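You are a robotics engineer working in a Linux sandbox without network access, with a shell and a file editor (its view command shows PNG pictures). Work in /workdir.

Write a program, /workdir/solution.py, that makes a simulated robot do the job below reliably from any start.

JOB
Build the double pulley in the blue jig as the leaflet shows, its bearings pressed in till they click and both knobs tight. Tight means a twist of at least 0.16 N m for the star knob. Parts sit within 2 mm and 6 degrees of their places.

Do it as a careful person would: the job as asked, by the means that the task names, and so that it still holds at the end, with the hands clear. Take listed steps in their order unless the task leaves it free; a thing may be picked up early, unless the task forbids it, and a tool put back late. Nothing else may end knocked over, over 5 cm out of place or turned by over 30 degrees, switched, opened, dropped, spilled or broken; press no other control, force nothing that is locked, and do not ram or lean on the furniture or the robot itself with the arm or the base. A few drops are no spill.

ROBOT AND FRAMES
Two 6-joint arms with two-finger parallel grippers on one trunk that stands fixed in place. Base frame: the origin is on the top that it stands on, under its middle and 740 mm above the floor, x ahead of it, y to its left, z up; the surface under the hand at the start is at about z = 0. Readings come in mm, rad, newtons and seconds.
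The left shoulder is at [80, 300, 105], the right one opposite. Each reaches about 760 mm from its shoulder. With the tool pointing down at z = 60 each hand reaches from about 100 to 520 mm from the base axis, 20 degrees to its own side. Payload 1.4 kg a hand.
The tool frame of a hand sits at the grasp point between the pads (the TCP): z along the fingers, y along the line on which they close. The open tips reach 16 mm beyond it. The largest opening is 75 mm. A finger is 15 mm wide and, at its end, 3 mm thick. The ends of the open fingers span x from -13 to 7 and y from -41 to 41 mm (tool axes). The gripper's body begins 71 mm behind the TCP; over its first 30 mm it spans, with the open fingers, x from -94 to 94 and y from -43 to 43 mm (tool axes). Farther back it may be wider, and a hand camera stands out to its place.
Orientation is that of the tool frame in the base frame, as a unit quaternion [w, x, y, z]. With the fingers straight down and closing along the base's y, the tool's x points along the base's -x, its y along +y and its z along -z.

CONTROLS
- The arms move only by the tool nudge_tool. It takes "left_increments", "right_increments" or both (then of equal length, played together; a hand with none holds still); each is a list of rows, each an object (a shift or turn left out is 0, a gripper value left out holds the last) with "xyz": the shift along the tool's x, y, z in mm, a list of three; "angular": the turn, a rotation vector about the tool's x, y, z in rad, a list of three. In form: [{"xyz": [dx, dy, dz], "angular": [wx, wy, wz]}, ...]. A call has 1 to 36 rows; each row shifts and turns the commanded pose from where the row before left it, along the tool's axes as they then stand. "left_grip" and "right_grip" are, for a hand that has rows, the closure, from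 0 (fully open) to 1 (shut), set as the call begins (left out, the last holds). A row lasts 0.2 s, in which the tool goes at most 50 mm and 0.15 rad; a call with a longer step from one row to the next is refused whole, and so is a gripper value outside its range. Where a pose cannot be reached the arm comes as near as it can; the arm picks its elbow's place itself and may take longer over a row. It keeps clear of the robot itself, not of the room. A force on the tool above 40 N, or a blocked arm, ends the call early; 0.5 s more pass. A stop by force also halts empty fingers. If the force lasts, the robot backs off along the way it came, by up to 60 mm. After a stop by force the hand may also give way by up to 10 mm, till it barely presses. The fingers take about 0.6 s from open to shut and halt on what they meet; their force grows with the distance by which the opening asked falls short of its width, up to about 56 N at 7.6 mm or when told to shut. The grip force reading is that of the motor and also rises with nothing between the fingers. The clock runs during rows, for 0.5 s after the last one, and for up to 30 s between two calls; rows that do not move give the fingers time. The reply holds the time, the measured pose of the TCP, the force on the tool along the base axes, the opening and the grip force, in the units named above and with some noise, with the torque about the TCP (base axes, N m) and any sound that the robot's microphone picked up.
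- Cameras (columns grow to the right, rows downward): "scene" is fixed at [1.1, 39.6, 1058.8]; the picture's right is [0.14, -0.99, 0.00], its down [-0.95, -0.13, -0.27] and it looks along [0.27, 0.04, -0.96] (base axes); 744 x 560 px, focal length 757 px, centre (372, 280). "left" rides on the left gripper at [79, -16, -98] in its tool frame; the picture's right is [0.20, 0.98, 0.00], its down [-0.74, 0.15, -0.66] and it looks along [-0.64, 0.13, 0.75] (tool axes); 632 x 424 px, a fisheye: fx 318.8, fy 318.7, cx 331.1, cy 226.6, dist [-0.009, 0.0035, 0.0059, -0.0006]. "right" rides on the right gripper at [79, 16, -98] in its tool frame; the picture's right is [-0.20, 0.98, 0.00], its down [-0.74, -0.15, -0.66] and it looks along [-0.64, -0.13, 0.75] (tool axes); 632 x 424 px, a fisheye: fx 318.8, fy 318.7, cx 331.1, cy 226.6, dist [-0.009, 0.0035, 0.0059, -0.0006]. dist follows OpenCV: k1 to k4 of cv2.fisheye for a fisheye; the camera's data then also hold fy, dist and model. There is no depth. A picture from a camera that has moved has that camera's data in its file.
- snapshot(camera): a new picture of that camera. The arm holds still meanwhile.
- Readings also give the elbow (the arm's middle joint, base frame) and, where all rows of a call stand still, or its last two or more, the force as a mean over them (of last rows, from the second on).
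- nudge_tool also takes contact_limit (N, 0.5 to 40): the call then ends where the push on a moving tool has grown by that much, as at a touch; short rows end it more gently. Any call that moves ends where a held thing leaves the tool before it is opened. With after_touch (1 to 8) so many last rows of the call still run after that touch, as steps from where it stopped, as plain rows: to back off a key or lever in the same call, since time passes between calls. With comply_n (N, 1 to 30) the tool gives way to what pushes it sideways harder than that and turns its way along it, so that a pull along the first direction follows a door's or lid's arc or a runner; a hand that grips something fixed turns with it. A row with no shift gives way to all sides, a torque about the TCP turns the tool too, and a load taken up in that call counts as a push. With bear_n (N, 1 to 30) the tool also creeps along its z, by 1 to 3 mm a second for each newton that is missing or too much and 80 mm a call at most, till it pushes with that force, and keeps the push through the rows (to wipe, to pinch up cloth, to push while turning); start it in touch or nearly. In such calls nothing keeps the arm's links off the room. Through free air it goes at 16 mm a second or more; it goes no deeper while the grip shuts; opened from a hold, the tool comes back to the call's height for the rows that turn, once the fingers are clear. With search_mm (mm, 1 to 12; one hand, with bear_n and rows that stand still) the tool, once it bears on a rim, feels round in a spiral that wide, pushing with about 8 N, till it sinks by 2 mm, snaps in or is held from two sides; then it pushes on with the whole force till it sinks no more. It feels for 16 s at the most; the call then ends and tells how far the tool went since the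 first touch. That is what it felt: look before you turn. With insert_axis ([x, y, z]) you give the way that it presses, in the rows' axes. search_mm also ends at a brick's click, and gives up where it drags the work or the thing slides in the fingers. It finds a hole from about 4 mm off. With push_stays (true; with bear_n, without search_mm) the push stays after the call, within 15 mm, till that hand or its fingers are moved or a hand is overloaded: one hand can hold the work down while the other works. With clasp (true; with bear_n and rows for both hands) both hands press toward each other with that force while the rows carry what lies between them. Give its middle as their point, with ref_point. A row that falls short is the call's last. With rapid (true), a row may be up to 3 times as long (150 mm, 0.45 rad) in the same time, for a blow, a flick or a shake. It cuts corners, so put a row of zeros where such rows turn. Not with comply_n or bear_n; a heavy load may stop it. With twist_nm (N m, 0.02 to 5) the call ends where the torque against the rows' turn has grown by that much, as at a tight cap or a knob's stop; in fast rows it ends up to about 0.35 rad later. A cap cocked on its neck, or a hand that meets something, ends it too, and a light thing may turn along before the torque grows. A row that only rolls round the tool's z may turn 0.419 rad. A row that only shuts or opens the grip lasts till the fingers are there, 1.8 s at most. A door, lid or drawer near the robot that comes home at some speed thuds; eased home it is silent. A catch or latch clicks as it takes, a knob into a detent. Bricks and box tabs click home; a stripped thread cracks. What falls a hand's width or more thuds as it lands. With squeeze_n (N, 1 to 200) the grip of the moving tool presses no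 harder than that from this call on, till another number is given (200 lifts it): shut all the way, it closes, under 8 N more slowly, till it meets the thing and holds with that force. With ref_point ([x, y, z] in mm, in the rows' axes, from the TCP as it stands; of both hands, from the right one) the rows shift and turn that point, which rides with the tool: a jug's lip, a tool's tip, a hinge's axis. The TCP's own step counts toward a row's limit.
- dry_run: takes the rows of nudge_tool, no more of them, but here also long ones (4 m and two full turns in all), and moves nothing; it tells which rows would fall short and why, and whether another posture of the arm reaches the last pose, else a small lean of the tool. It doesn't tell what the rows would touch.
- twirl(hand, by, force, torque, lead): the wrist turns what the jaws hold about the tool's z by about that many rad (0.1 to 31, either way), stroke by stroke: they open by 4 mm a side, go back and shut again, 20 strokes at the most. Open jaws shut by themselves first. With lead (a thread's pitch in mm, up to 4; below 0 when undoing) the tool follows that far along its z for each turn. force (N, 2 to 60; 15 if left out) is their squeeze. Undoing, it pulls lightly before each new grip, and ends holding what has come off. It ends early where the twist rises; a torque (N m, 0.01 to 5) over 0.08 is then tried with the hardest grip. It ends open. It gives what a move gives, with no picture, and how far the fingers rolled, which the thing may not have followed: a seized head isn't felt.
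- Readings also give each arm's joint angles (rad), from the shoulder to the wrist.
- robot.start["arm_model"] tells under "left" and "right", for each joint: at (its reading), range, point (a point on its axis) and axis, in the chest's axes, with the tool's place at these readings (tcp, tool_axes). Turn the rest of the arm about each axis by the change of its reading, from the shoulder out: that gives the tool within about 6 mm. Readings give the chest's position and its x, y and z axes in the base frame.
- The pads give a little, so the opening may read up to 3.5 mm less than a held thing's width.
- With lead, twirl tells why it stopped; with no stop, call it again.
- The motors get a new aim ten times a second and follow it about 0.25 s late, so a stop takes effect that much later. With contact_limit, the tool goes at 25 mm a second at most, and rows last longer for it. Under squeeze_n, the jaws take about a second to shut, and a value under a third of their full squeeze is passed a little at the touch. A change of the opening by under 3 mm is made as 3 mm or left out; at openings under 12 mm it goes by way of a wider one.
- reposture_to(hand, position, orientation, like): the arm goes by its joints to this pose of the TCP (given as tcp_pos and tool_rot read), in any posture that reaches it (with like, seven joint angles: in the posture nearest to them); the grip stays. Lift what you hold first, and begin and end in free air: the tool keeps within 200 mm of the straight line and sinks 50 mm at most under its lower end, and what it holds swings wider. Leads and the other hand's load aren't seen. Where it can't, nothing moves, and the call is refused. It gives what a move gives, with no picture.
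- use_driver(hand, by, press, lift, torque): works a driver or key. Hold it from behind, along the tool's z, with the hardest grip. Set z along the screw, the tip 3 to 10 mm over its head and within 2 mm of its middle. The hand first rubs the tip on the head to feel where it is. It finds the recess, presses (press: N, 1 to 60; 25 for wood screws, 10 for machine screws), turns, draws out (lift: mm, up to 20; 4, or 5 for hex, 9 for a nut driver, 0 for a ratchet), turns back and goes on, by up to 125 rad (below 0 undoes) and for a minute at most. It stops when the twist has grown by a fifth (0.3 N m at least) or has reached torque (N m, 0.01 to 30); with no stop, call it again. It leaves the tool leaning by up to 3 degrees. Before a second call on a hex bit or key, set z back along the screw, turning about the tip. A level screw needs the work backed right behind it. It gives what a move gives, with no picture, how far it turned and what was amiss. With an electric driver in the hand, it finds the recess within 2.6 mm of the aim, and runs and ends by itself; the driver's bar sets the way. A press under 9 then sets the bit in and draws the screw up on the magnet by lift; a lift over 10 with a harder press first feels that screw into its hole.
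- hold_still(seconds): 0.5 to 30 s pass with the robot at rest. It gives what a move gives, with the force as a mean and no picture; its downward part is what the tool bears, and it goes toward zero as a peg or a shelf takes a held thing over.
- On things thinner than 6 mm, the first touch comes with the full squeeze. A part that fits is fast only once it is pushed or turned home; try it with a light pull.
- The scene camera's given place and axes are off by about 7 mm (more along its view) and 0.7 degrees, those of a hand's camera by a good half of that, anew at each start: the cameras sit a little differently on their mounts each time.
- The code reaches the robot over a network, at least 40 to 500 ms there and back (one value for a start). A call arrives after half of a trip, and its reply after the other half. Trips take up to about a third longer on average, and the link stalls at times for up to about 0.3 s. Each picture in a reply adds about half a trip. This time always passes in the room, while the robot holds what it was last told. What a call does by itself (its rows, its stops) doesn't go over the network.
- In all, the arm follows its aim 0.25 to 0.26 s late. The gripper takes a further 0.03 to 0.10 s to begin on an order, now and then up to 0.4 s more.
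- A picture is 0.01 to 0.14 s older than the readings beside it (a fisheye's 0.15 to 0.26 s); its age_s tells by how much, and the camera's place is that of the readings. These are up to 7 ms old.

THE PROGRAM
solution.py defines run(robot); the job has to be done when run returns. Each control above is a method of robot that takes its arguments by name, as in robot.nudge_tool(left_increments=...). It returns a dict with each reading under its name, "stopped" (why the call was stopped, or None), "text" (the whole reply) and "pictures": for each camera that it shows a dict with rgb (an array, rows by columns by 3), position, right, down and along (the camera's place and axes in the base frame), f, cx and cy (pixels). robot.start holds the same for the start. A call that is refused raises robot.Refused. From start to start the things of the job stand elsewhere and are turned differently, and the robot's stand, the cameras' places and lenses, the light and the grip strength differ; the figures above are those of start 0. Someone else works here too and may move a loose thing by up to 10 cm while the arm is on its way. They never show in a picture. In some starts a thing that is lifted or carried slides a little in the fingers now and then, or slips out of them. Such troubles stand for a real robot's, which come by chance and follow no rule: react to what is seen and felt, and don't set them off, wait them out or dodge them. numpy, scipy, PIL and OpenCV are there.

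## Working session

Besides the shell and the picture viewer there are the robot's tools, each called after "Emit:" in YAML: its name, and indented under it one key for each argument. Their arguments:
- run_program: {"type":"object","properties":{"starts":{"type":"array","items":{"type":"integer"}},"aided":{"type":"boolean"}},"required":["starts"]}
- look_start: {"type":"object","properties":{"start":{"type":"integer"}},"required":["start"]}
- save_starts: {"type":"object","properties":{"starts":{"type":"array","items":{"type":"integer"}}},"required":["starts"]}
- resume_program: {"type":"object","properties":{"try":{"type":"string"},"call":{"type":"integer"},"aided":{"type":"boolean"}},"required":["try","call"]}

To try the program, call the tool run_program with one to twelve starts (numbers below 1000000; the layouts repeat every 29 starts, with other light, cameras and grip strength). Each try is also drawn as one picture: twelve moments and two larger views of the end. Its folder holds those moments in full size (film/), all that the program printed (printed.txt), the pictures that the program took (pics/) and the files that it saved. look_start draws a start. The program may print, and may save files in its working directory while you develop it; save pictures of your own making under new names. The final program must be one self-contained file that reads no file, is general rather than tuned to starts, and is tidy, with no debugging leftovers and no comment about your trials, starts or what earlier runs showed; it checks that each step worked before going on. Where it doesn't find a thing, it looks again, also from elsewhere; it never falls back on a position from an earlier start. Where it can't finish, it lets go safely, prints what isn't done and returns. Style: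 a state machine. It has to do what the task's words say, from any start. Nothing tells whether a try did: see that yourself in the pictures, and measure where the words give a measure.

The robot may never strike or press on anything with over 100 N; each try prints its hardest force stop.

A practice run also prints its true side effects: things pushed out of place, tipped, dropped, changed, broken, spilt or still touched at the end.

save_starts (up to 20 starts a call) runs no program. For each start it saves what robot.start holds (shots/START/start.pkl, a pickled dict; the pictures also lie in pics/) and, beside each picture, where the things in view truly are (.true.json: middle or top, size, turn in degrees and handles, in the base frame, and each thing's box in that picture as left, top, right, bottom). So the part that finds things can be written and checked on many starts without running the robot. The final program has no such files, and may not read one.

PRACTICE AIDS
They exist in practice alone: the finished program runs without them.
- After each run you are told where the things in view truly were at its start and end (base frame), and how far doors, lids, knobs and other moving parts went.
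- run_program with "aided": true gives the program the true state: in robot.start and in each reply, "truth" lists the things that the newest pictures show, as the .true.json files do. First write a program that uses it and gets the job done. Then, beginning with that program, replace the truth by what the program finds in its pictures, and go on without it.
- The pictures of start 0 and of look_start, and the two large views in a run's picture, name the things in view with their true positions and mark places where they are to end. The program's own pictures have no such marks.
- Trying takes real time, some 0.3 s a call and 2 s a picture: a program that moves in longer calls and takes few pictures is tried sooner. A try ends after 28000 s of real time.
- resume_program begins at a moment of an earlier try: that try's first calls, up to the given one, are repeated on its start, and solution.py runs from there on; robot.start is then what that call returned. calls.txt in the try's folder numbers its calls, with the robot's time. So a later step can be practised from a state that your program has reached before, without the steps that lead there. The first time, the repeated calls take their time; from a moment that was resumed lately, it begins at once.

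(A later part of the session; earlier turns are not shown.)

```bash
cd /workdir && cat src/45_arm.py src/50_room.py
```

```text
# ----------------------------------------------------------------------------
# An arm: moves to true poses, grips and looks.
# ----------------------------------------------------------------------------

FULL_OPENING = 75.0
TIP_POINT = np.array([0.0, 0.0, TIP])


class Setback(Exception):
    """A step did not work."""


class Dropped(Setback):
    """The held part has left the fingers."""


def turn_between(first, second):
    return np.arccos(np.clip(((first[..., :3, :3] * second[..., :3, :3]).sum((-1, -2)) - 1) / 2, -1, 1))


class Arm:
    def __init__(self, robot, side):
        self.robot, self.side = robot, side
        self.joints, self.play, self.clicks = None, np.zeros(2), 0
        self.read(robot.start)
        self.aim = self.tool
        self.model = ArmModel(side, inverse(self.tool) @ Picture(robot.start['pictures'][side]).pose)
        self.load = None

    def read(self, reply):
        w, x, y, z = reply[self.side + '_tool_rot']
        self.tool = pose(reply[self.side + '_tcp_pos'], Rotation.from_quat([x, y, z, w]).as_matrix())
        self.opening = reply[self.side + '_gripper_width']
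        self.force = np.array(reply[self.side + '_wrist_force'])
        self.reply_force = reply[self.side + '_gripper_force']
        self.torque = np.array(reply[self.side + '_ft_torque'])
        self.stopped = reply['stopped']
        self.clicks += any(line.startswith('heard') and ('snap' in line or 'click' in line) for line in reply['text'].splitlines())
        self.passes(backward(self.side, self.tool))

    def passes(self, joints):
        """Keeps track of the side on which the first and the last joint have taken up their play."""
        if self.joints is not None:
            self.play = np.clip(self.play + (joints - self.joints)[[0, 5]] / 0.0018, -1, 1)
        self.joints = joints

    @property
    def hand(self):
        return self.model.hand(self.joints, self.play)

    def room(self, hands):
        return joint_room(self.model.joints(hands))

    def within_reach(self, hands):
        """These poses, leaning away from the shoulder about the fingertips as far as the joints need it."""
        tips = apply(hands, TIP_POINT[None])[..., 0, :]
        outward = (tips - shoulder(self.side)) * [1, 1, 0]
        axis = np.cross(outward / norm(outward)[..., None], UP)
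        result, room = hands.copy(), self.room(hands)
        for lean in np.arange(0.04, 1.0, 0.04):
            if np.all(room > 0.05):
                break
            rot = from_rotvec(lean * axis) @ hands[..., :3, :3]
            leaning = pose(tips - TIP * rot[..., 2], rot)
            better = (room <= 0.05) & (self.room(leaning) > room)
            result = np.where(better[..., None, None], leaning, result)
            room = self.room(result)
        return result

    def send(self, path, opening=None, onward=False, wait=0, **options):
        """Runs through joint angles after wait still rows, from where the arm is or, if onward, from its last aim."""
        path = np.reshape(path, (-1, 6))
        tools = np.concatenate([(self.aim if onward else self.tool)[None], forward(self.side, path)])
        rows = [{}] * wait + [{'xyz': step[:3, 3].tolist(), 'angular': to_rotvec(step[:3, :3]).tolist()}
                              for step in inverse(tools[:-1]) @ tools[1:]]
        if opening is not None:
            options[self.side + '_grip'] = float(np.clip(1 - opening / FULL_OPENING, 0, 1))
        for first in range(0, len(rows), 36):
            reply = self.robot.nudge_tool(**{self.side + '_increments': rows[first:first + 36]}, **options)
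            if reply['stopped']:
                break
        for joints in path[:-1] if len(path) > 3 and not reply['stopped'] else ():
            self.passes(joints)
        self.read(reply)
        self.aim = self.tool if self.stopped else tools[-1]
        if self.load is not None and opening is None and self.opening < 0.6 * self.load.kind.width:
            raise Dropped('the %s slipped out of the %s hand' % (self.load.kind.name, self.side))

    def glide(self, waypoints, opening=None):
        """Goes through free air by way of these joint angles, starting and ending gently."""
        corners = np.vstack([self.joints, waypoints])
        dense = np.vstack([np.linspace(a, b, 20, endpoint=False) for a, b in zip(corners, corners[1:])] + [corners[-1]])
        tools = forward(self.side, dense)
        effort = np.max([norm(np.diff(tools[:, :3, 3], axis=0)) / 36, turn_between(tools[:-1], tools[1:]) / 0.115,
                         np.abs(np.diff(dense, axis=0)).max(1) / 0.14], 0)
        spent = np.concatenate([[0], np.cumsum(effort + 1e-6)])
        shares = np.cumsum([0.5] + [1.0] * int(spent[-1]) + [0.5, 0.2])
        path = np.stack([np.interp(shares / shares[-1] * spent[-1], spent, column) for column in dense.T], 1)
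        self.send(path, opening)
        if self.stopped:
            raise Setback('the %s arm was stopped on its way' % self.side)

    def line(self, target, step, start=None):
        """Joint angles along the straight line to a true pose, at most step apart."""
        start = self.hand if start is None else start
        turn, shift = to_rotvec(start[:3, :3].T @ target[:3, :3]), target[:3, 3] - start[:3, 3]
        count = int(np.ceil(max(norm(shift) / step, norm(turn) / 0.11, 0.5)))
        shares = np.arange(1, count + 1)[:, None] / count
        hands = pose(start[:3, 3] + shares * shift, start[:3, :3] @ from_rotvec(shares * turn))
        moves = (self.model.joints(target, self.play) - self.joints)[[0, 5]]
        path = self.model.joints(hands, np.where(np.abs(moves) > 0.0006, np.sign(moves), self.play))
        if joint_room(path).min() < -0.02:
            raise Setback('out of the %s arm\'s reach' % self.side)
        return path

    def miss(self, target):
        """Where the fingertips are, from where a pose has them."""
        return apply(self.hand, TIP_POINT) - apply(target, TIP_POINT)

    def move(self, target, aside=2.0, high=3.0, step=10.0, tries=4, opening=None):
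        """Goes straight through free air to a true pose, and corrects till it is that near."""
        for attempt in range(tries):
            miss = self.miss(target)
            if opening is None and norm(miss[:2]) + 8 * turn_between(self.hand, target) < aside and abs(miss[2]) < high:
                break
            self.send(self.line(target, step), opening)
            opening = None
            if self.stopped:
                raise Setback('the %s arm was stopped on its way' % self.side)

    @property
    def aimed(self):
        return self.model.hand(backward(self.side, self.aim), self.play)

    def push(self, target, step=4.0, **options):
        """Shifts the aim straight to a true pose; what is in the way bears the soft joints' force."""
        self.send(self.line(target, step, self.aimed), onward=True, **options)

    def sink(self, target, stride=3.2):
        """Lowers the hand to a pose in strides and stops where something bears it; True if it does."""
        height = self.aimed[2, 3] - target[2, 3]
        for height in np.linspace(height, 0, max(int(np.ceil(height / stride)), 1) + 1)[1:]:
            before = self.hand[2, 3]
            self.push(shifted(target, height * UP), stride / 2)
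            if self.stopped or (self.lag() > 2.4 and before - self.hand[2, 3] < 0.5 * stride):
                return True
        return False

    def lag(self):
        return self.hand[2, 3] - self.aimed[2, 3]

    def ease(self, lift=0.0):
        """Takes the push off what the hand bears on."""
        self.push(shifted(self.aimed, (self.lag() + lift) * UP))

    def set_jaws(self, opening):
        self.send([], opening, True, 1)

    def look(self):
        picture = Picture(self.robot.snapshot(camera=self.side)['pictures'][self.side])
        picture.joints, picture.play, picture.opening = self.joints, self.play, self.opening
        return self.place_picture(picture)

    def place_picture(self, picture):
        """Sets a picture's pose and hidden part by what is known of the arm by now."""
        picture.pose = self.model.hand(picture.joints, picture.play) @ self.model.mount
        picture.hidden[:] = 0
        hide_fingers(picture, self.model.mount, picture.opening)
        return picture

    def find_fingers(self, pictures):
        """Finds the camera's true seat on the hand from pictures of the open fingers."""
        for picture in pictures:
            picture.hidden[:] = 0
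        fits = [fit_fingers(picture, self.model.mount, picture.opening) for picture in pictures]
        shifts = [fit.x for fit in fits if fit.share > max(0.45, 0.8 * max(other.share for other in fits))]
        if not shifts:
            raise Setback('the %s fingers do not show' % self.side)
        self.model.mount = pose(-np.median(shifts, 0)) @ self.model.mount

    def tucked(self, swing, roll=0.0, radius=230.0):
        """A high pose near the shoulder; swing and roll count outward from straight ahead."""
        swing, roll = SIDES[self.side] * np.asarray(swing), SIDES[self.side] * np.asarray(roll)
        place = np.stack([radius * np.cos(swing), radius * np.sin(swing), 55 + 0 * swing], -1) + shoulder(self.side)
        return pose(place, tool_rot(swing + roll))


# ----------------------------------------------------------------------------
# The room: what lies where, and how near a hand would come to it.
# ----------------------------------------------------------------------------

LEAFLET_HALF, LEAFLET_SLOPE, LEAFLET_LENGTH = 210.0, np.radians(60), 297.0


def hand_points(opening):
    """Points on the lower side of the fingers, the gripper, its camera and the wrist."""
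    points = [(x, sign * (opening / 2 + y), z) for sign in (-1, 1)
              for z, far, thick in ((16, -6.4, 2.8), (4, -16, 5), (-11, -29, 7.6), (-24, -41, 13), (-37, -52, 18), (-55, -52, 25))
              for x in np.linspace(6.4, far, 3) for y in (0, thick)]
    points += [(x, y, z) for x in (-94, -60, -20, 20, 60, 94) for y in (-43, 0, 43) for z in (-71, -101)]
    points += [(x, y, z) for x in (-92, -44, 4) for y in (-48, 0, 48) for z in (-160, -240)]
    return np.array(points)


class Thing:
    """A part that lies loose, or seems to."""

    def __init__(self, kind, where):
        self.kind, self.pose = kind, where
        self.belief = self.quality = 0.0
        self.failed_grips, self.relays = [], 0

    def penalty(self, grips):
        """What speaks against grips for being like those that failed."""
        return sum(1.5 * ramp(-turn_between(grips, failed), -0.8, 0) for failed in self.failed_grips)


class Room:
    """A map of the table in the base frame, built up from the hands' pictures."""

    CELL, LOW, HIGH = 4.0, np.array([-160.0, -800.0]), np.array([880.0, 800.0])
    MARGINS = ((2, 8.0), (7, 1.0), (14, 0.3), (24, 0.1), (8, 1.5))

    def __init__(self):
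        self.cells = Plan.grid(self.LOW, self.HIGH, self.CELL)
        self.forget_ground()
        self.jig = self.leaflet = None
        self.things = []
        self.built = []
        self.shoulders = {side: shoulder(side)[:2] for side in SIDES}

    def forget_ground(self):
        self.flat, self.bare, self.white, self.seen, self.searched = np.zeros((5,) + self.cells.shape[:2], np.float32)

    def add_ground(self, picture):
        plan, eye = Plan(picture, self.LOW, self.HIGH, self.CELL), picture.pose[:3, 3]
        near = norm(self.cells - eye[:2]) < 2.2 * eye[2]
        seen = near * plan.level(0)[1]
        self.seen += seen
        self.bare += seen * plan.layer('table', 0, 0)
        self.white += seen * plan.layer('white', 3, 0)
        self.flat = np.maximum(self.flat, near * plan.layer('table wood jig paint', 0, 0))
        return plan

    def find_leaflet(self, plan):
        """Places the leaflet where white begins behind bare table, beyond the jig; returns how well it fits."""
        bare, white = ((layer + 0.1) / (self.seen + 0.3) for layer in (self.bare, self.white))
        local = apply(inverse(self.jig), np.dstack([self.cells, 0 * self.seen]))
        behind, best = (np.abs(local[..., 0] - 200) < 100) & (np.abs(local[..., 1]) < 120), (0.0, None)
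        for yaw in yaw_of(self.jig) + np.radians(np.arange(-15, 16, 1.5)):
            def strip(layer, near, far, inner, outer):
                def shape(x, y):
                    ahead, aside = x * np.cos(yaw) + y * np.sin(yaw), np.abs(y * np.cos(yaw) - x * np.sin(yaw))
                    return (ahead > near) & (ahead < far) & (aside >= inner) & (aside < outer)
                return plan.mean(layer, outer + 20, shape)
            score = (strip(white, 2, 16, 0, LEAFLET_HALF) * strip(bare, -16, -2, 0, LEAFLET_HALF) * behind
                     * (1 - 0.3 * strip(white, 2, 16, LEAFLET_HALF + 5, LEAFLET_HALF + 40)))
            if score.max() > best[0]:
                best = score.max(), flat_pose(*self.cells[np.unravel_index(score.argmax(), score.shape)], yaw)
        self.leaflet = best[1]
        return best[0]

    def on_leaflet(self, place, margin=0.0):
        local = apply(inverse(self.leaflet), place)
        return (local[..., 0] > -margin) & (np.abs(local[..., 1]) < LEAFLET_HALF + margin)

    def in_jig(self, place, margin=0.0):
        return (np.abs(apply(inverse(self.jig), place)[..., :2]) < JIG_HALF + margin).all(-1)

    def add_parts(self, picture, middle=None, reach=280, kinds=KINDS):
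        """Notes the loose parts that a picture shows."""
        eye = picture.pose[:3, 3]
        middle = picture.on_level(picture.centre * [1, 0.5], 0) if middle is None else middle
        for kind, score, fit in find_parts(picture, kinds, middle, reach):
            place, distance = fit.pose[:3, 3], norm(fit.local[:3, 3])
            if fit.share < kind.least_share or distance > 400 or self.on_leaflet(place) or self.in_jig(place):
                continue
            thing = next((thing for thing in self.things if thing.kind is kind
                          and norm(thing.pose[:2, 3] - place[:2]) < 14), None)
            if thing is None:
                thing = Thing(kind, fit.pose)
                self.things.append(thing)
            quality = fit.merit * min(1.0, score / 0.6) * min(1.0, 260 / distance) ** 2
            thing.belief += quality
            if quality > thing.quality:
                thing.quality, thing.pose = quality, flat_pose(*place[:2], yaw_of(fit.pose), kind.rests_at)
        if kinds is KINDS:
            inside = cv2.erode(picture.open_view(), np.ones((31, 31)), borderValue=0)
            pixels = picture.project(np.dstack([self.cells, 10 + 0 * self.seen]))
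            self.searched += picture.sample(inside, pixels) * (norm(self.cells - eye[:2]) < min(250, 1.15 * eye[2]))

    def drop_ghosts(self, picture):
        """Forgets the loose parts in whose places a picture shows bare table."""
        table, view = Colours(picture.rgb(0.8))['table'].astype(np.float32), picture.open_view()
        for thing in list(self.things):
            pixels = picture.project(apply(thing.pose, thing.kind.underside() * 0.7 + min(thing.kind.height, 6) * UP))
            if (norm(thing.pose[:3, 3] - picture.pose[:3, 3]) < 330 and picture.sample(view, pixels).min() > 0.9
                    and picture.sample(table, pixels).mean() > 0.6):
                note('ghost', thing.kind.name, thing.pose[:2, 3])
                self.things.remove(thing)

    def loose(self, kind):
        """The parts of a kind that are believed in, the surest first."""
        sure = [thing for thing in self.things if thing.kind is kind and thing.belief > 0.45 and not any(
            other.belief > thing.belief and norm(other.pose[:2, 3] - thing.pose[:2, 3]) < 18 for other in self.things)]
        return sorted(sure, key=lambda thing: -thing.belief)

    def heights(self, without=None, open_axles=()):
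        """Maps of how high things stand, widened by each of the margins; the last is of unknown clutter."""
        points = np.dstack([self.cells, 0 * self.seen])
        known, heights = np.zeros((2,) + self.seen.shape, np.float32)

        def stand(where, height):
            heights[where] = np.maximum(heights[where], height[where] if np.ndim(height) else height)

        axles = apply(self.jig, AXLES[list(open_axles)]) if open_axles else np.zeros((0, 3))
        built = [thing for thing in self.built if np.all(norm(axles[:, :2] - thing.pose[:2, 3]) > 45)]
        for thing in built + [thing for kind in KINDS for thing in self.loose(kind)]:
            local = apply(inverse(thing.pose), points)
            gap = norm(local[..., :2]) - thing.kind.radius
            if thing.kind is PLATE:
                gap = (np.abs(local[..., :2]) - [68, 28]).max(-1)
            known[gap < 14] = 1
            if thing is not without:
                stand(gap < 0, thing.pose[2, 3] + thing.kind.height)
        strange = (self.flat < 0.5) & (self.seen > 0.5) & (known == 0)
        if self.jig is not None:
            strange &= ~self.in_jig(points, 10)
            stand(self.in_jig(points), JIG_TOP)
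        if self.leaflet is not None:
            ahead = apply(inverse(self.leaflet), points)[..., 0]
            strange &= ~self.on_leaflet(points, 16)
            stand(self.on_leaflet(points, 6), np.minimum((ahead + 6) * np.tan(LEAFLET_SLOPE), LEAFLET_LENGTH))
        post = np.mean(list(self.shoulders.values()), 0) - [60, 0]
        stand(norm(self.cells - post) < 58, 80)
        stand(norm(self.cells - post) < 42, 900)
        for place in self.shoulders.values():
            stand(norm(self.cells - place) < 52, 170)
        clutter = np.float32(82) * cv2.morphologyEx(strange.astype(np.uint8), cv2.MORPH_OPEN, np.ones((7, 7)))
        sizes = [2 * round(margin / self.CELL) + 1 for margin, _ in self.MARGINS]
        return np.array([cv2.dilate(layer, cv2.getStructuringElement(cv2.MORPH_ELLIPSE, (size, size)))
                         for layer, size in zip([heights] * (len(sizes) - 1) + [clutter], sizes)])

    def crowding(self, heights, hands, points):
        """For poses of a hand with points on it: 0 if they are well clear, 8 or more if they would touch."""
        points = apply(hands, points)
        index = np.clip(np.round((points[..., :2] - self.LOW) / self.CELL), 0, np.array(self.seen.shape) - 1).astype(int)
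        under = heights[:, index[..., 0], index[..., 1]]
        return sum(cost * ((layer > 0) & (points[..., 2] < layer + margin / 2)).any(-1)
                   for layer, (margin, cost) in zip(under, self.MARGINS))
```

```bash
cd /workdir && cat src/60_survey.py src/70_plan.py
```

```text
# ----------------------------------------------------------------------------
# The workplace: both arms, their ways through the room, and looking round.
# ----------------------------------------------------------------------------

TRAVEL_HEIGHT = 88.0


def mesh(*ranges):
    return [grid.ravel() for grid in np.meshgrid(*ranges, indexing='ij')]


class Workplace:
    def __init__(self, robot):
        self.room = Room()
        self.arms = [Arm(robot, side) for side in SIDES]
        self.parked = set()
        self.clear_views = {}

    def points(self, arm):
        """Points on a hand and on what it holds."""
        points = hand_points(max(arm.opening, 30))
        if arm.load is None:
            return points
        return np.vstack([points, apply(arm.load.pose, arm.load.kind.underside())])

    def fly(self, arm, target, opening=None):
        """Takes a hand to a high pose by the clearest of several ways."""
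        self.parked.discard(arm.side)
        start, end = arm.joints, arm.model.joints(target)
        if joint_room(end) < -0.02:
            raise Setback('out of the %s arm\'s reach' % arm.side)
        near = arm.model.joints(arm.tucked(0.0))
        raised = arm.model.joints(arm.within_reach(shifted(arm.model.hand((start + end) / 2), 45 * UP)))
        drawn_in = [np.concatenate([joints[:1], near[1:5], joints[5:]]) for joints in (start, end, (start + end) / 2)]
        ways = [[end], [raised, end], [drawn_in[2], end], [drawn_in[0], drawn_in[1], end]]
        heights, points, costs = self.room.heights(), self.points(arm), []
        for rank, way in enumerate(ways):
            corners = np.vstack([start] + way)
            hands = arm.model.hand(np.vstack([np.linspace(a, b, 24) for a, b in zip(corners, corners[1:])]))
            lowest = apply(hands, points)[..., 2].min(-1)
            dip = max(0.0, min(lowest[0], lowest[-1], 70.0) - 6 - lowest.min())
            reachable = joint_room(np.array(way)).min() > -0.02
            costs.append(self.room.crowding(heights, hands, points).max() + 0.05 * dip + 0.08 * rank if reachable else np.inf)
        note('fly', arm.side, np.array(costs))
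        arm.glide(ways[int(np.argmin(costs))], opening)

    def above(self, arm, hand, overhang=0.0):
        """The pose at travelling height over a pose of the hand."""
        tips = apply(hand, TIP_POINT[None])[..., 0, 2]
        return arm.within_reach(shifted(hand, np.maximum(TRAVEL_HEIGHT + overhang - tips, 0)[..., None] * UP))

    def rise(self, arm):
        """Lifts a hand straight up to travelling height, leaning only where it must."""
        hand = arm.hand
        lowest = apply(hand, self.points(arm))[:, 2].min()
        if lowest < TRAVEL_HEIGHT - 12:
            lifts = np.linspace(0, TRAVEL_HEIGHT - 5 - lowest, 8)[1:]
            arm.glide(arm.model.joints(arm.within_reach(shifted(hand, lifts[:, None] * UP))))

    def park(self, arm):
        if arm.side not in self.parked:
            self.rise(arm)
            self.fly(arm, arm.tucked(0.35, 0.0, 215))
            self.parked.add(arm.side)

    def make_way_for(self, arm):
        for other in self.arms:
            if other is not arm:
                self.park(other)

    def shows(self, arm, hands, points):
        """For poses of the open hand, which points its camera would show."""
        picture, view = self.clear_views[arm.side]
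        local = apply(inverse(hands @ arm.model.mount), points)
        return picture.sample(view, picture.project_local(local)) > 0.9

    def free(self, arm, hands):
        """Those of the poses that the open hand reaches with room to spare."""
        hands = hands[arm.room(hands) > 0.06]
        return hands[self.room.crowding(self.room.heights(), hands, hand_points(FULL_OPENING)) < 0.05]

    def sight_jig(self, arm, picture, known):
        """Learns the arm's errors from the jig, if the picture shows all its sides."""
        fit = fit_jig(picture, self.room.jig, 8, 0.04, (20, 12, 7, 4)) if known else None
        if fit is None or fit.sides.min() < 6 or fit.sides.sum() < 55:
            fit = find_jig(picture)
        if fit is not None:
            if self.room.jig is None:
                yaw = wrap(yaw_of(fit.pose), np.pi)
                self.room.jig = flat_pose(*fit.pose[:2, 3], yaw)
            corners = np.roll(JIG_CORNERS, 2 * (fit.pose[:2, 0] @ self.room.jig[:2, 0] < 0), 0)
            arm.model.learn(picture, apply(self.room.jig, JIG_CORNERS), apply(fit.local, corners))

    def first_look(self, arm):
        """Looks round from near the shoulder, till the fingers and the jig are found."""
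        pictures = []
        for count, (swing, roll) in enumerate(((0.1, 0), (-0.5, 0), (-0.95, -0.2), (-0.75, -0.8), (-0.2, -0.5),
                                               (-1.2, 0.3), (-0.7, 0.5), (-1.1, -0.7), (0.4, 0)), 1):
            self.fly(arm, arm.tucked(swing, roll), FULL_OPENING)
            pictures.append(arm.look())
            if count == 3:
                arm.find_fingers(pictures)
                view = arm.place_picture(pictures[0]).open_view()
                self.clear_views[arm.side] = pictures[0], cv2.erode(view, np.ones((21, 21)), borderValue=0)
            for picture in pictures if count == 3 else pictures[3:][-1:]:
                self.sight_jig(arm, arm.place_picture(picture), False)
            if len(arm.model.sights) >= 2 or (arm.model.sights and count >= 5):
                return [arm.place_picture(picture) for picture in pictures]
        raise Setback('the %s hand does not see the jig' % arm.side)

    def learn_arm(self, arm):
        """Looks at the jig in postures as unlike as possible."""
        yaw, pitch, height, back, aside = mesh(np.arange(-2.6, 2.7, 0.2), (-0.15, 0.05, 0.25, 0.45), (100, 130, 160),
                                               (-40, -10, 20, 50, 90, 140), (-40, 0, 40))
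        offsets = np.stack([-back - 170 * np.tan(pitch), aside, height], -1)
        hands = self.free(arm, pose(self.room.jig[:3, 3] + (spin(2, yaw) @ offsets[..., None])[..., 0], tool_rot(yaw, pitch)))
        rim = np.vstack([np.linspace(a, b, 6) for a, b in zip(JIG_CORNERS, np.roll(JIG_CORNERS, 1, 0))])
        shown = self.shows(arm, hands, apply(self.room.jig, rim)).reshape(-1, 4, 6).sum(-1)
        hands = hands[(shown.min(1) >= 3) & (shown.sum(1) >= 20)]

        def traits(joints):
            return np.concatenate([joints * [2, 2, 2, 2, 3, 1], gravity_torques(arm.side, joints)[..., 3:5] * 1.5], -1)

        choices, taken, pictures = traits(arm.model.joints(hands)), [sight[0] for sight in arm.model.sights], []
        picks = []
        for _ in range(min(6, len(hands))):
            picks.append(norm(choices[:, None] - traits(np.array(taken))).min(1).argmax())
            taken.append(arm.model.joints(hands[picks[-1]]))
        for pick in sorted(picks, key=lambda pick: choices[pick, 5] * SIDES[arm.side]):
            self.fly(arm, arm.within_reach(hands[pick]))
            pictures.append(arm.look())
            self.sight_jig(arm, pictures[-1], True)
        note('learnt', arm.side, len(hands), arm.model.misfit, np.degrees(arm.model.terms[:12]), arm.model.terms[12:18])
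        if len(arm.model.sights) < 4:
            raise Setback('the %s hand saw too little of the jig' % arm.side)
        return pictures

    def survey(self):
        """Finds the jig and the leaflet, learns both arms' errors, and notes the parts seen on the way."""
        seen = []
        for arm in self.arms:
            self.park(arm)
        for arm in self.arms:
            self.make_way_for(arm)
            pictures = self.first_look(arm)
            for picture in pictures:
                plan = self.room.add_ground(picture)
            self.room.find_leaflet(plan)
            seen += [(arm, picture) for picture in pictures + self.learn_arm(arm)]
            self.room.shoulders[arm.side] = shoulder(arm.side)[:2] + arm.model.terms[12:14]
        self.room.forget_ground()
        for arm, picture in seen:
            plan = self.room.add_ground(arm.place_picture(picture))
        fit = self.room.find_leaflet(plan)
        note('jig', self.room.jig[:2, 3], yaw_of(self.room.jig), 'leaflet', fit, self.room.leaflet[:2, 3], yaw_of(self.room.leaflet))
        for _, picture in seen:
            self.room.add_parts(picture)

    def search(self, kinds, near=None):
        """Takes one more picture, of the part of the table that has been searched least, or round a place."""
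        room, best = self.room, (0.0, None, None)
        cells = np.dstack([room.cells, 10 + 0 * room.seen])[::5, ::5].reshape(-1, 3)
        reach = np.min([norm(cells[:, :2] - place) for place in room.shoulders.values()], 0)
        worth = (0.25 ** room.searched * (room.seen < 0.5) + 0.25 ** room.searched * (room.seen >= 0.5)
                 * cv2.dilate(room.bare / (room.seen + 0.01), np.ones((9, 9))))[::5, ::5].ravel()
        worth *= (reach > 90) * ramp(-reach, -720, -450) * (cells[:, 0] > 0) * ~room.on_leaflet(cells) * ~room.in_jig(cells)
        if near is not None:
            worth *= np.where(norm(cells[:, :2] - near[:2]) < 120, 1.0, 0.02)
        cells, worth = cells[worth > 1e-4], worth[worth > 1e-4]
        for arm in self.arms:
            swing, roll, radius = mesh(np.arange(-1.6, 1.3, 0.2), np.arange(-1.8, 1.9, 0.6), (190, 250, 310, 370, 430, 500))
            hands = self.free(arm, arm.within_reach(arm.tucked(swing, roll, radius)))
            hands = hands[hands[:, 1, 3] * SIDES[arm.side] > -60]
            eyes = (hands @ arm.model.mount)[:, None, :3, 3]
            close = norm(cells[:, :2] - eyes[..., :2]) < np.minimum(250, 1.15 * eyes[..., 2])
            gains = (self.shows(arm, hands, cells) * close) @ worth * (0.6 if arm.side in self.parked else 1.0)
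            if len(gains) and gains.max() > best[0]:
                best = gains.max(), arm, hands[gains.argmax()]
        _, arm, hand = best
        if arm is None:
            raise Setback('nowhere left to look')
        self.make_way_for(arm)
        self.rise(arm)
        self.fly(arm, hand, FULL_OPENING)
        picture = arm.look()
        room.add_ground(picture)
        room.add_parts(picture)


# ----------------------------------------------------------------------------
# The leaflet's steps, and which hand takes what in which grip.
# ----------------------------------------------------------------------------

BOLT_TOP = 61.0
YAWS = np.radians(np.arange(0, 360, 6))
PITCHES = np.array([-0.3, -0.15, 0.0, 0.1, 0.2, 0.3, 0.4, 0.5, 0.6, 0.7])
STROKE = np.radians(216)


def turned(yaws):
    return pose(rot=spin(2, yaws))


class Seat:
    """A part's place in the jig: its axles, its underside's level, and the levels at which it can catch on the way."""

    def __init__(self, kind, axles, level, catches):
        self.kind, self.axles, self.level, self.catches = kind, axles, level, catches
        self.turns = YAWS[::{BOLT: 10, PLATE: 60}.get(kind, 1)]
        self.name = kind.name + {(0,): ' on the left', (1,): ' on the right'}.get(axles, '')

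    def pose(self, level):
        """In the jig's frame; the plates lie across both axles, their round ends to the right."""
        return flat_pose(*AXLES[list(self.axles), :2].mean(0), -np.pi / 2 * (self.kind is PLATE), level)


def leaflet_steps():
    steps = ((BOLT, 10.0, 16.4), (PLATE, 16.4, BOLT_TOP), (BUSH, 19.4, BOLT_TOP), (WHEEL, 22.4, BOLT_TOP, 28.4),
             (BEARING, 28.5, BOLT_TOP), (SPACER, 38.5, BOLT_TOP), (PLATE, 46.5, BOLT_TOP), (WASHER, 49.5, BOLT_TOP),
             (KNOB, 52.5, BOLT_TOP))
    return [[Seat(kind, axles, level, catches) for axles in ([(0, 1)] if kind is PLATE else [(0,), (1,)])]
            for kind, level, *catches in steps]


class Move:
    """A hand's grip on a loose part, for a seat; with relay, the part first goes to a better place on the table."""

    def __init__(self, cost, arm, thing, grip, seat, relay):
        self.cost, self.arm, self.thing, self.grip, self.seat, self.relay = cost, arm, thing, grip, seat, relay


class Planner(Workplace):
    RELAY_COST = 2.5

    def strain(self, arm, hands, lift, heights, points):
        """The cost of coming straight down by lift to these poses of a hand."""
        shape, hands = hands.shape[:-2], hands.reshape(-1, 4, 4)
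        room = np.minimum(arm.room(hands), arm.room(shifted(hands, lift * UP)))
        cost = np.where(room > 0.04, 0.6 * ramp(-room, -0.2, -0.04), np.inf)
        able = np.isfinite(cost)
        cost[able] += self.room.crowding(heights, hands[able], points)
        return cost.reshape(shape)

    @staticmethod
    def grips(kind):
        """All grips on a kind of part by pitch and yaw, and what each costs of itself."""
        pitch, yaw = np.meshgrid(PITCHES, YAWS, indexing='ij')
        fits = np.arange(len(YAWS)) % {PLATE: 30, KNOB: 6}.get(kind, 1) == 0
        cost = 5 * pitch ** 2 + np.where(pitch < 0, 0.3 if kind is PLATE else np.inf, 0) + np.where(fits, 0, np.inf)
        return kind.grip(yaw, pitch), cost

    def pick_costs(self, arm, thing, grips):
        kind = thing.kind
        lowest = shifted(thing.pose @ grips, 0 if kind.floor is None else (kind.floor - kind.rests_at - kind.tip_level + 2) * UP)
        return self.strain(arm, lowest, 25 + max(kind.tip_level, 0), self.room.heights(thing), hand_points(kind.gape))

    def seat_strain(self, arm, seat, grips):
        """The cost of putting a part on in these grips, turned as its seat is."""
        lift = seat.catches[0] - seat.level + (36 if seat.kind is BOLT else 10)
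        return self.strain(arm, self.room.jig @ seat.pose(seat.level) @ grips, lift,
                           self.room.heights(open_axles=seat.axles), hand_points(seat.kind.width + 10))

    def seat_costs(self, arm, seat, grips):
        """For grips by pitch and yaw, the cost of putting the part on with its best turn."""
        cost = self.seat_strain(arm, seat, grips)
        if seat.kind is KNOB:
            upright = (PITCHES == 0) & (np.isfinite(cost).sum(1) * YAWS[1] >= STROKE / 1.5)
            cost = np.where(upright[:, None], cost + 3 * ramp(-np.isfinite(cost).sum(1, keepdims=True) * YAWS[1], -STROKE, 0), np.inf)
        return np.min([np.roll(cost, shift, 1) for shift in range(0, len(YAWS), len(YAWS) // len(seat.turns))], 0)

    def best_move(self, seats):
        """The cheapest way to fill one of the seats, bearing in mind the other; None if no part is within reach."""
        kind = seats[0].kind
        grips, own = self.grips(kind)
        things = self.room.loose(kind)[:2]
        placing = {(arm, seat): self.seat_costs(arm, seat, grips) for arm in self.arms for seat in seats}
        best = {}
        for thing in things:
            for arm in self.arms:
                picking = own + self.pick_costs(arm, thing, grips) + thing.penalty(grips)
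                for seat in seats:
                    for relay, cost in ((False, picking + placing[arm, seat]), (True, picking + self.RELAY_COST + 4 * thing.relays)):
                        if cost.min() < best.get((thing, seat), Move(np.inf, *[None] * 5)).cost:
                            best[thing, seat] = Move(cost.min(), arm, thing, grips.reshape(-1, 4, 4)[cost.argmin()], seat, relay)

        def in_all(move):
            rest = [other.cost for other in best.values() if other.thing is not move.thing and other.seat is not move.seat]
            return 1.01 * move.cost + min(rest, default=0.0)

        return min(best.values(), key=in_all, default=None)

    def free_spot(self, arm, seat):
        """The pose on the table for the held part from which it will best reach its seat."""
        room, kind = self.room, arm.load.kind
        heights = room.heights()
        clear = (room.bare > 0.6 * room.seen) & (room.seen > 0.5) & (heights[0] == 0) & (heights[-1] == 0)
        space = cv2.distanceTransform(clear.astype(np.uint8), cv2.DIST_L2, 5)[::4, ::4] * room.CELL - kind.radius
        cells = room.cells[::4, ::4]
        distance = norm(cells - (room.jig @ seat.pose(0))[:2, 3])
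        rank = np.where(space > 14, distance / 400 + ramp(-space, -45, -14), np.inf).ravel()
        chosen = np.argsort(rank)[:150]
        spots = pose(np.column_stack([cells.reshape(-1, 2)[chosen], 0 * chosen]))[:, None] @ turned(YAWS[::5])
        setting = self.strain(arm, spots @ inverse(arm.load.pose), 25, heights, hand_points(kind.gape))
        grips, own = self.grips(kind)
        upright, onward = np.flatnonzero(PITCHES == 0)[0], np.inf
        for other in self.arms:
            placing = (own + self.seat_costs(other, seat, grips))[upright].min()
            picking = self.strain(other, spots[:, :1] @ grips[upright, ::5], 25, heights, hand_points(kind.gape))
            onward = np.minimum(onward, np.sort(picking, 1)[:, 2] + placing)
        cost = setting + (np.minimum(onward, 5) + rank[chosen])[:, None]
        if not np.isfinite(cost.min()):
            raise Setback('no free place for the ' + kind.name)
        note('spot', cost.min(), spots.reshape(-1, 4, 4)[cost.argmin(), :2, 3])
        return spots.reshape(-1, 4, 4)[cost.argmin()]
```

```bash
cd /workdir && cat src/75_hands.py src/80_job.py
```

```text
# ----------------------------------------------------------------------------
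# Taking parts up, putting them on, pressing and screwing.
# ----------------------------------------------------------------------------

PECKS = ((0, 0), (1.7, 0), (-1.7, 0), (0, 1.7), (0, -1.7), (3.2, 0), (-3.2, 0), (2, 2), (-2, -2), (2, -2), (-2, 2))
THREAD_PITCH = 1.5
TIGHT_TWIST = 0.45


class Hands(Planner):
    def come_down(self, arm, target):
        """From above to a pose a little over the work."""
        lifts = np.linspace(max(arm.hand[2, 3] - target[2, 3], 0), 0, 5)[1:]
        arm.glide(arm.model.joints(arm.within_reach(shifted(target, lifts[:, None] * UP))))

    def look_at(self, picture, thing, reaches):
        """Sets a loose part's pose by a picture; False if it isn't there."""
        fit = settle(picture, thing.kind, thing.pose, reaches)
        tag(fit=fit.local, kind=thing.kind.name, cam=picture.pose)
        note('look_at', thing.kind.name, fit.share, fit.pose[:3, 3] - thing.pose[:3, 3])
        if fit.share >= thing.kind.least_share:
            thing.pose = fit.pose
        return fit.share >= thing.kind.least_share

    def look_in_hand(self, arm, picture, spread):
        """Sets the held part's pose by a picture, if it may have shifted along the pads and turned by spread."""
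        kind, hand = arm.load.kind, arm.hand
        part = hand @ arm.load.pose
        axes = np.stack([np.cross(hand[:3, 1], part[:3, 2]), hand[:3, 1], part[:3, 2]], 1)
        pivot = pose(apply(part, kind.touch_level * UP), Rotation.from_matrix(axes).as_matrix())
        fit = kind.fit(picture, part, spread, (10, 5, 2, 2), pivot)
        tag(fit=fit.local, kind=kind.name, hand=hand, cam=picture.pose, opening=arm.opening)
        note('in hand', fit.share, fit.x[:3], np.degrees(fit.x[3:]), (inverse(hand) @ fit.pose)[:3, 3], arm.opening, truths(kind.name, near=apply(hand, TIP_POINT)))
        if fit.share > 0.3:
            arm.load.pose = inverse(hand) @ fit.pose
        return fit.share

    def see_jig(self, picture):
        """The jig's pose as a picture from close by has it."""
        fit = fit_jig(picture, self.room.jig, 2.0, 0.006, (8, 4), False)
        tag(jig=fit.local)
        note('jig', fit.sides, fit.x[:3], np.degrees(fit.x[3:]))
        return fit.pose

    def feel_floor(self, arm, target, floor):
        """Touches the surface under a pose with the fingertips; returns how much higher it is than thought."""
        def tips(hand):
            return apply(hand, hand_points(arm.opening))[:, 2].min()

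        touching = shifted(target, (floor - tips(target)) * UP)
        arm.move(shifted(touching, 4.5 * UP), 1.5, 2.0)
        if not arm.sink(shifted(touching, -9 * UP)):
            raise Setback('no surface under the fingertips')
        error = tips(arm.hand) + 0.2 * arm.lag() - floor
        note('floor', error, arm.lag(), arm.force)
        return error

    def take(self, arm, thing, grip):
        """Grips a part that the open hand hovers over."""
        kind = thing.kind
        if kind.floor is not None:
            error = self.feel_floor(arm, thing.pose @ grip, kind.floor)
            if abs(error) > 4.5:
                arm.ease(2.0)
                raise Setback('the fingers met something beside the ' + kind.name)
            thing.pose = shifted(thing.pose, error * UP)
            arm.push(thing.pose @ grip)
        arm.move(thing.pose @ grip, 1.6, 0.8 if kind is BUSH else 1.2)
        note('grasp off', arm.miss(thing.pose @ grip))
        arm.set_jaws(0)
        note('gripped', arm.opening)
        if not -3.5 < arm.opening - kind.width < 2.0:
            arm.set_jaws(kind.gape)
            raise Setback('the grip on the %s is %.0f mm wide' % (kind.name, arm.opening))
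        self.room.things.remove(thing)
        thing.pose = inverse(arm.hand) @ thing.pose
        thing.pose[1, 3] = 0
        arm.load = thing
        self.look_in_hand(arm, arm.look(), (2.5, 0.5, 0.4 if kind.floor is not None else 1.5, 0.01, 0.01, 0.1))

    def let_go(self, arm):
        arm.ease()
        arm.set_jaws(min(arm.opening + 12, FULL_OPENING))
        arm.load = None
        self.rise(arm)

    def bring_over(self, arm, seat, turn):
        """Carries the held part to just over its seat and looks; returns the jig's pose as seen from there."""
        self.make_way_for(arm)
        self.rise(arm)
        over = self.room.jig @ seat.pose(seat.catches[0] + 7) @ turned(turn) @ inverse(arm.load.pose)
        self.fly(arm, self.above(arm, shifted(over, 6 * UP), max(seat.kind.tip_level, 0)))
        self.come_down(arm, over)
        picture = arm.look()
        self.look_in_hand(arm, picture, (0.5, 0.3, 2.0, 0.005, 0.02, 0.02))
        return self.see_jig(picture)

    def put_on(self, arm, seat):
        """Slides the held part down into its seat, trying round about where it catches, and lets go."""
        costs = self.seat_strain(arm, seat, turned(seat.turns) @ inverse(arm.load.pose))
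        if not np.isfinite(costs.min()):
            raise Setback('the %s hand does not reach the seat in this grip' % arm.side)
        turn = seat.turns[np.argmin(costs + 0.05 * turn_between(
            self.room.jig @ seat.pose(0) @ turned(seat.turns) @ inverse(arm.load.pose), arm.hand))]
        jig = self.bring_over(arm, seat, turn)
        offset = np.zeros(3)

        def hand_at(level):
            return shifted(jig @ seat.pose(level) @ turned(turn) @ inverse(arm.load.pose), offset)

        for catch in seat.catches:
            for peck in PECKS:
                offset = np.array([arm.hand[:3, :2] @ peck])[0] * [1, 1, 0]
                arm.push(hand_at(catch + 3.5), 8.0)
                arm.move(hand_at(catch + 3.5), 0.8, 1.5, tries=5)
                aligned = arm.miss(hand_at(catch + 3.5))
                align_note(arm, seat, jig, catch + 3.5, aligned + offset)
                arm.sink(hand_at(catch - 8.5))
                level = arm.miss(hand_at(0))[2]
                note('peck', peck, aligned, level - catch, arm.lag(), truths(seat.kind.name, near=apply(arm.hand, TIP_POINT)))
                if level < catch - 4.2:
                    break
                arm.push(hand_at(catch + 4.5))
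                self.look_in_hand(arm, arm.look(), (0.5, 0.3, 1.0, 0.005, 0.1, 0.02))
            else:
                raise Setback('the %s does not go on' % seat.name)
        stop = max(seat.level, 38.4 - BEARING.tip_level) if seat.kind is BEARING else seat.level
        if level > stop + 6:
            arm.push(hand_at(stop + 3), 6.0)
        arm.sink(hand_at(stop - 1))
        level = arm.miss(hand_at(0))[2]
        note('down', level - stop, arm.lag(), arm.force)
        if level > stop + 4:
            raise Setback('the %s sticks above its seat' % seat.name)
        self.let_go(arm)

    def set_down(self, arm, spot):
        """Lays the held part on the table."""
        thing, hand = arm.load, spot @ inverse(arm.load.pose)
        self.make_way_for(arm)
        self.rise(arm)
        self.fly(arm, self.above(arm, hand, max(thing.kind.tip_level, 0)))
        self.come_down(arm, shifted(hand, 8 * UP))
        arm.sink(shifted(hand, -6 * UP))
        thing.pose, thing.quality, thing.belief, thing.relays = spot, 0.3, 3.0, thing.relays + 1
        self.room.things.append(thing)
        self.let_go(arm)

    def seen_in_seat(self, picture, seat):
        """Whether a picture shows the part in its seat."""
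        part = self.see_jig(picture) @ seat.pose(seat.level)
        turns = np.arange(3) * seat.kind.period / 3 if seat.kind is KNOB else [0.0]
        fit = max((seat.kind.fit(picture, part @ turned(turn), (0.6, 0.6, 3, 0, 0, 0.5 if seat.kind is KNOB else 0.05), (6, 3, 2))
                   for turn in turns), key=lambda fit: fit.merit)
        tag(fit=fit.local, kind=seat.kind.name)
        note('SEATED?', seat.name, fit.share, fit.x[:3], truths(seat.kind.name, near=part[:3, 3]))
        return fit.share > 0.35 and abs(fit.x[2]) < 4

    def press(self, seat, top, force, click=False):
        """Presses with the fingertips at both sides of a bolt, up to a force or a click; returns the level reached."""
        hands = self.room.jig @ seat.pose(top + TIP) @ pose(rot=tool_rot(YAWS))
        heights = self.room.heights(open_axles=seat.axles)
        costs = np.array([self.strain(arm, hands, 35, heights, hand_points(18)) + 0.05 * turn_between(hands, arm.hand)
                          + 0.3 * (arm.side in self.parked) + norm(hands[0, :2, 3] - shoulder(arm.side)[:2]) / 200 for arm in self.arms])
        index, choice = np.unravel_index(costs.argmin(), costs.shape)
        arm, local, clear = self.arms[index], inverse(self.room.jig) @ hands[choice], (BOLT_TOP + 5 - top) * UP
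        self.make_way_for(arm)
        self.rise(arm)
        self.fly(arm, self.above(arm, hands[choice]), 18.0)
        self.come_down(arm, shifted(hands[choice], clear + 2 * UP))
        hand = self.see_jig(arm.look()) @ local
        arm.move(shifted(hand, clear), 1.0)
        arm.move(shifted(hand, 8 * UP), 0.9)
        unloaded, clicks = arm.force[2], arm.clicks
        for depth in np.arange(0, 45, 3.5):
            arm.push(shifted(hand, -depth * UP))
            note('press', depth, arm.miss(hand), arm.force - [0, 0, unloaded])
            if arm.stopped or arm.force[2] - unloaded > force or (click and arm.clicks > clicks):
                break
        level = top + arm.miss(hand)[2]
        arm.ease(3.0)
        self.rise(arm)
        return level

    def screw_on(self, arm, seat):
        """Starts the held knob on its bolt and turns it, stroke by stroke, till it is tight."""
        held = inverse(arm.load.pose)
        joints = arm.model.joints(self.room.jig @ seat.pose(BOLT_TOP) @ turned(YAWS) @ held)
        first = YAWS[np.where(joint_room(joints) > 0.06, joints[:, 5], -np.inf).argmax()]
        jig = self.bring_over(arm, seat, first)
        held = inverse(arm.load.pose)

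        def hand_at(level, turn):
            return jig @ seat.pose(0) @ pose(np.asarray(level)[..., None] * UP, spin(2, first - turn)) @ held

        def twist(start, end, rows, level, opening, **options):
            turns = np.linspace(start, end, rows + 1)[1:]
            levels = level - THREAD_PITCH * np.maximum(turns - start, 0) / (2 * np.pi)
            arm.send(arm.model.joints(hand_at(levels, turns), (0, np.sign(start - end))), opening, True, 2 * (opening is not None), **options)

        def turned_by():
            return wrap(first - yaw_of(inverse(jig @ seat.pose(0)) @ arm.hand @ inverse(held)) - stroke / 2) + stroke / 2

        turns = np.arange(0, STROKE + 0.01, YAWS[1])
        able = np.cumprod(arm.room(hand_at(BOLT_TOP + 0 * turns, turns)) > 0.03).sum()
        stroke = (able - 1) // 12 * KNOB.period
        if stroke <= 0:
            raise Setback('the wrist cannot turn the ' + seat.name)
        for peck in PECKS[:5]:
            jig = shifted(jig, arm.hand[:3, :2] @ peck)
            arm.move(hand_at(BOLT_TOP + 3.5, 0), 0.7, 1.5, tries=6)
            arm.push(hand_at(BOLT_TOP - 5, 0))
            note('knob down', arm.miss(hand_at(BOLT_TOP, 0)), arm.force)
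            twist(0, stroke, 24, BOLT_TOP - 5, None, twist_nm=0.3)
            now = turned_by()
            arm.push(hand_at(BOLT_TOP + 7, now))
            note('knob pull', np.degrees([stroke, now]), arm.miss(hand_at(BOLT_TOP, now)), arm.force, truths(KNOB.name, near=apply(arm.hand, TIP_POINT)))
            if arm.lag() < -3.5:
                break
            twist(now, 0, 20, BOLT_TOP + 7, None)
            jig = shifted(jig, -arm.hand[:3, :2] @ peck)
        else:
            raise Setback('the %s does not take its thread' % seat.name)
        level, arm.load = BOLT_TOP - 3, None
        arm.push(hand_at(level, now))
        for _ in range(int(9 * 2 * np.pi / stroke)):
            back = now - stroke if now > stroke - 0.3 else now - now // KNOB.period * KNOB.period
            twist(now, max(back, 0), 10, level, 50.0, rapid=True)
            slowly = level < seat.level - 0.5
            twist(max(back, 0), stroke, 24 if slowly else 12, level, 0.0, twist_nm=0.25, rapid=True)
            now, level = turned_by(), level - THREAD_PITCH * stroke / (2 * np.pi)
            note('stroke', np.degrees(now), level, arm.miss(hand_at(0, now)), arm.torque, arm.force, arm.opening, bool(arm.stopped))
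            if abs(arm.opening - KNOB.width) > 4:
                raise Setback('the %s is not between the fingers' % seat.name)
            if arm.stopped:
                for _ in range(10):
                    if abs(arm.torque[2]) > TIGHT_TWIST:
                        arm.push(arm.hand)
                        note('tight', arm.miss(hand_at(0, now)), truths(KNOB.name, near=apply(arm.hand, TIP_POINT)))
                        return self.let_go(arm)
                    twist(now, now + 0.06, 1, level, None)
                    now += 0.06
                    note('  more', np.degrees([now, turned_by()]), arm.torque)
        raise Setback('the %s does not get tight' % seat.name)


# ----------------------------------------------------------------------------
# The job, as a state machine: each state does its step and returns the next.
# ----------------------------------------------------------------------------

class Job:
    MOST_SETBACKS = 20
    MOST_SEARCHES = 30

    def __init__(self, robot):
        self.robot, self.hands = robot, Hands(robot)
        self.room = self.hands.room
        self.steps = leaflet_steps()
        self.move = None
        self.setbacks = self.searches = 0

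    def run(self, state=None):
        state = state or self.survey
        while state is not None:
            try:
                note('>>', state.__name__)
                state = state()
            except (Setback, self.robot.Refused) as trouble:
                print('Setback:', trouble)
                note('SETBACK', trouble)
                self.setbacks += 1
                state = self.recover if self.setbacks <= self.MOST_SETBACKS else None

    def survey(self):
        self.hands.survey()
        for _ in range(10):
            missing = [kind for kind in KINDS if len(self.room.loose(kind)) < 2]
            if missing:
                self.hands.search(missing)
        return self.choose

    def choose(self):
        self.steps = [seats for seats in self.steps if seats]
        if not self.steps:
            return self.finish
        checkpoint(self, 'choose')
        self.move = move = self.hands.best_move(self.steps[0])
        if move is None:
            return self.search
        note('DO', move.seat.name, move.arm.side, move.cost, move.relay, move.thing.pose[:2, 3], 'pitch', np.arccos(-move.grip[2, 2]))
        return self.approach

    def search(self):
        self.searches += 1
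        if self.searches > self.MOST_SEARCHES:
            return None
        self.hands.search(KINDS)
        return self.choose

    def approach(self):
        hands, arm, thing, grip = self.hands, self.move.arm, self.move.thing, self.move.grip
        planned = hands.pick_costs(arm, thing, grip)
        hands.make_way_for(arm)
        hands.rise(arm)
        hands.fly(arm, hands.above(arm, thing.pose @ grip), thing.kind.gape)
        picture = arm.look()
        there = hands.look_at(picture, thing, (12, 6, 3, 2))
        thing.quality = 1.0
        if not there:
            self.room.things.remove(thing)
        self.room.drop_ghosts(picture)
        self.room.add_parts(picture, thing.pose[:3, 3], 140)
        if not there or thing not in self.room.things or hands.pick_costs(arm, thing, grip) > planned + 1.2:
            return self.choose
        return self.grip

    def grip(self):
        hands, arm, thing, grip = self.hands, self.move.arm, self.move.thing, self.move.grip
        hands.come_down(arm, shifted(thing.pose @ grip, 20 * UP))
        if not hands.look_at(arm.look(), thing, (6, 3, 2)):
            thing.failed_grips.append(grip)
            raise Setback('the %s does not show under the hand' % thing.kind.name)
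        thing.failed_grips.append(grip)
        hands.take(arm, thing, grip)
        thing.failed_grips.clear()
        return self.relay if self.move.relay else self.screw if thing.kind is KNOB else self.put_on

    def relay(self):
        self.hands.set_down(self.move.arm, self.hands.free_spot(self.move.arm, self.move.seat))
        return self.choose

    def put_on(self):
        self.hands.put_on(self.move.arm, self.move.seat)
        return self.check

    def screw(self):
        self.hands.screw_on(self.move.arm, self.move.seat)
        return self.check

    def check(self):
        seat = self.move.seat
        self.hands.seen_in_seat(self.move.arm.look(), seat)
        self.room.built.append(Thing(seat.kind, self.room.jig @ seat.pose(seat.level)))
        self.steps[0].remove(seat)
        return self.press if seat.kind is BEARING else self.choose

    def press(self):
        seat = self.move.seat
        self.hands.press(seat, seat.level + BEARING.height, 31, True)
        return self.choose

    def recover(self):
        arm = self.move.arm
        if arm.load is not None and arm.opening < 0.6 * arm.load.kind.width:
            kind, arm.load = arm.load.kind, None
            place = apply(arm.hand, TIP_POINT)
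            arm.set_jaws(FULL_OPENING)
            self.hands.rise(arm)
            picture = arm.look()
            note('DROP', kind.name, place, truths(kind.name))
            self.room.add_parts(picture)
            self.hands.search(KINDS, place)
            note('DROP', kind.name, place, truths(kind.name))
            if len(self.room.loose(kind)) < sum(seat.kind is kind for seats in self.steps for seat in seats):
                return None
        self.hands.rise(arm)
        return self.choose if arm.load is None else self.relay

    def finish(self):
        for arm in self.hands.arms:
            self.hands.park(arm)
        print('done')
```

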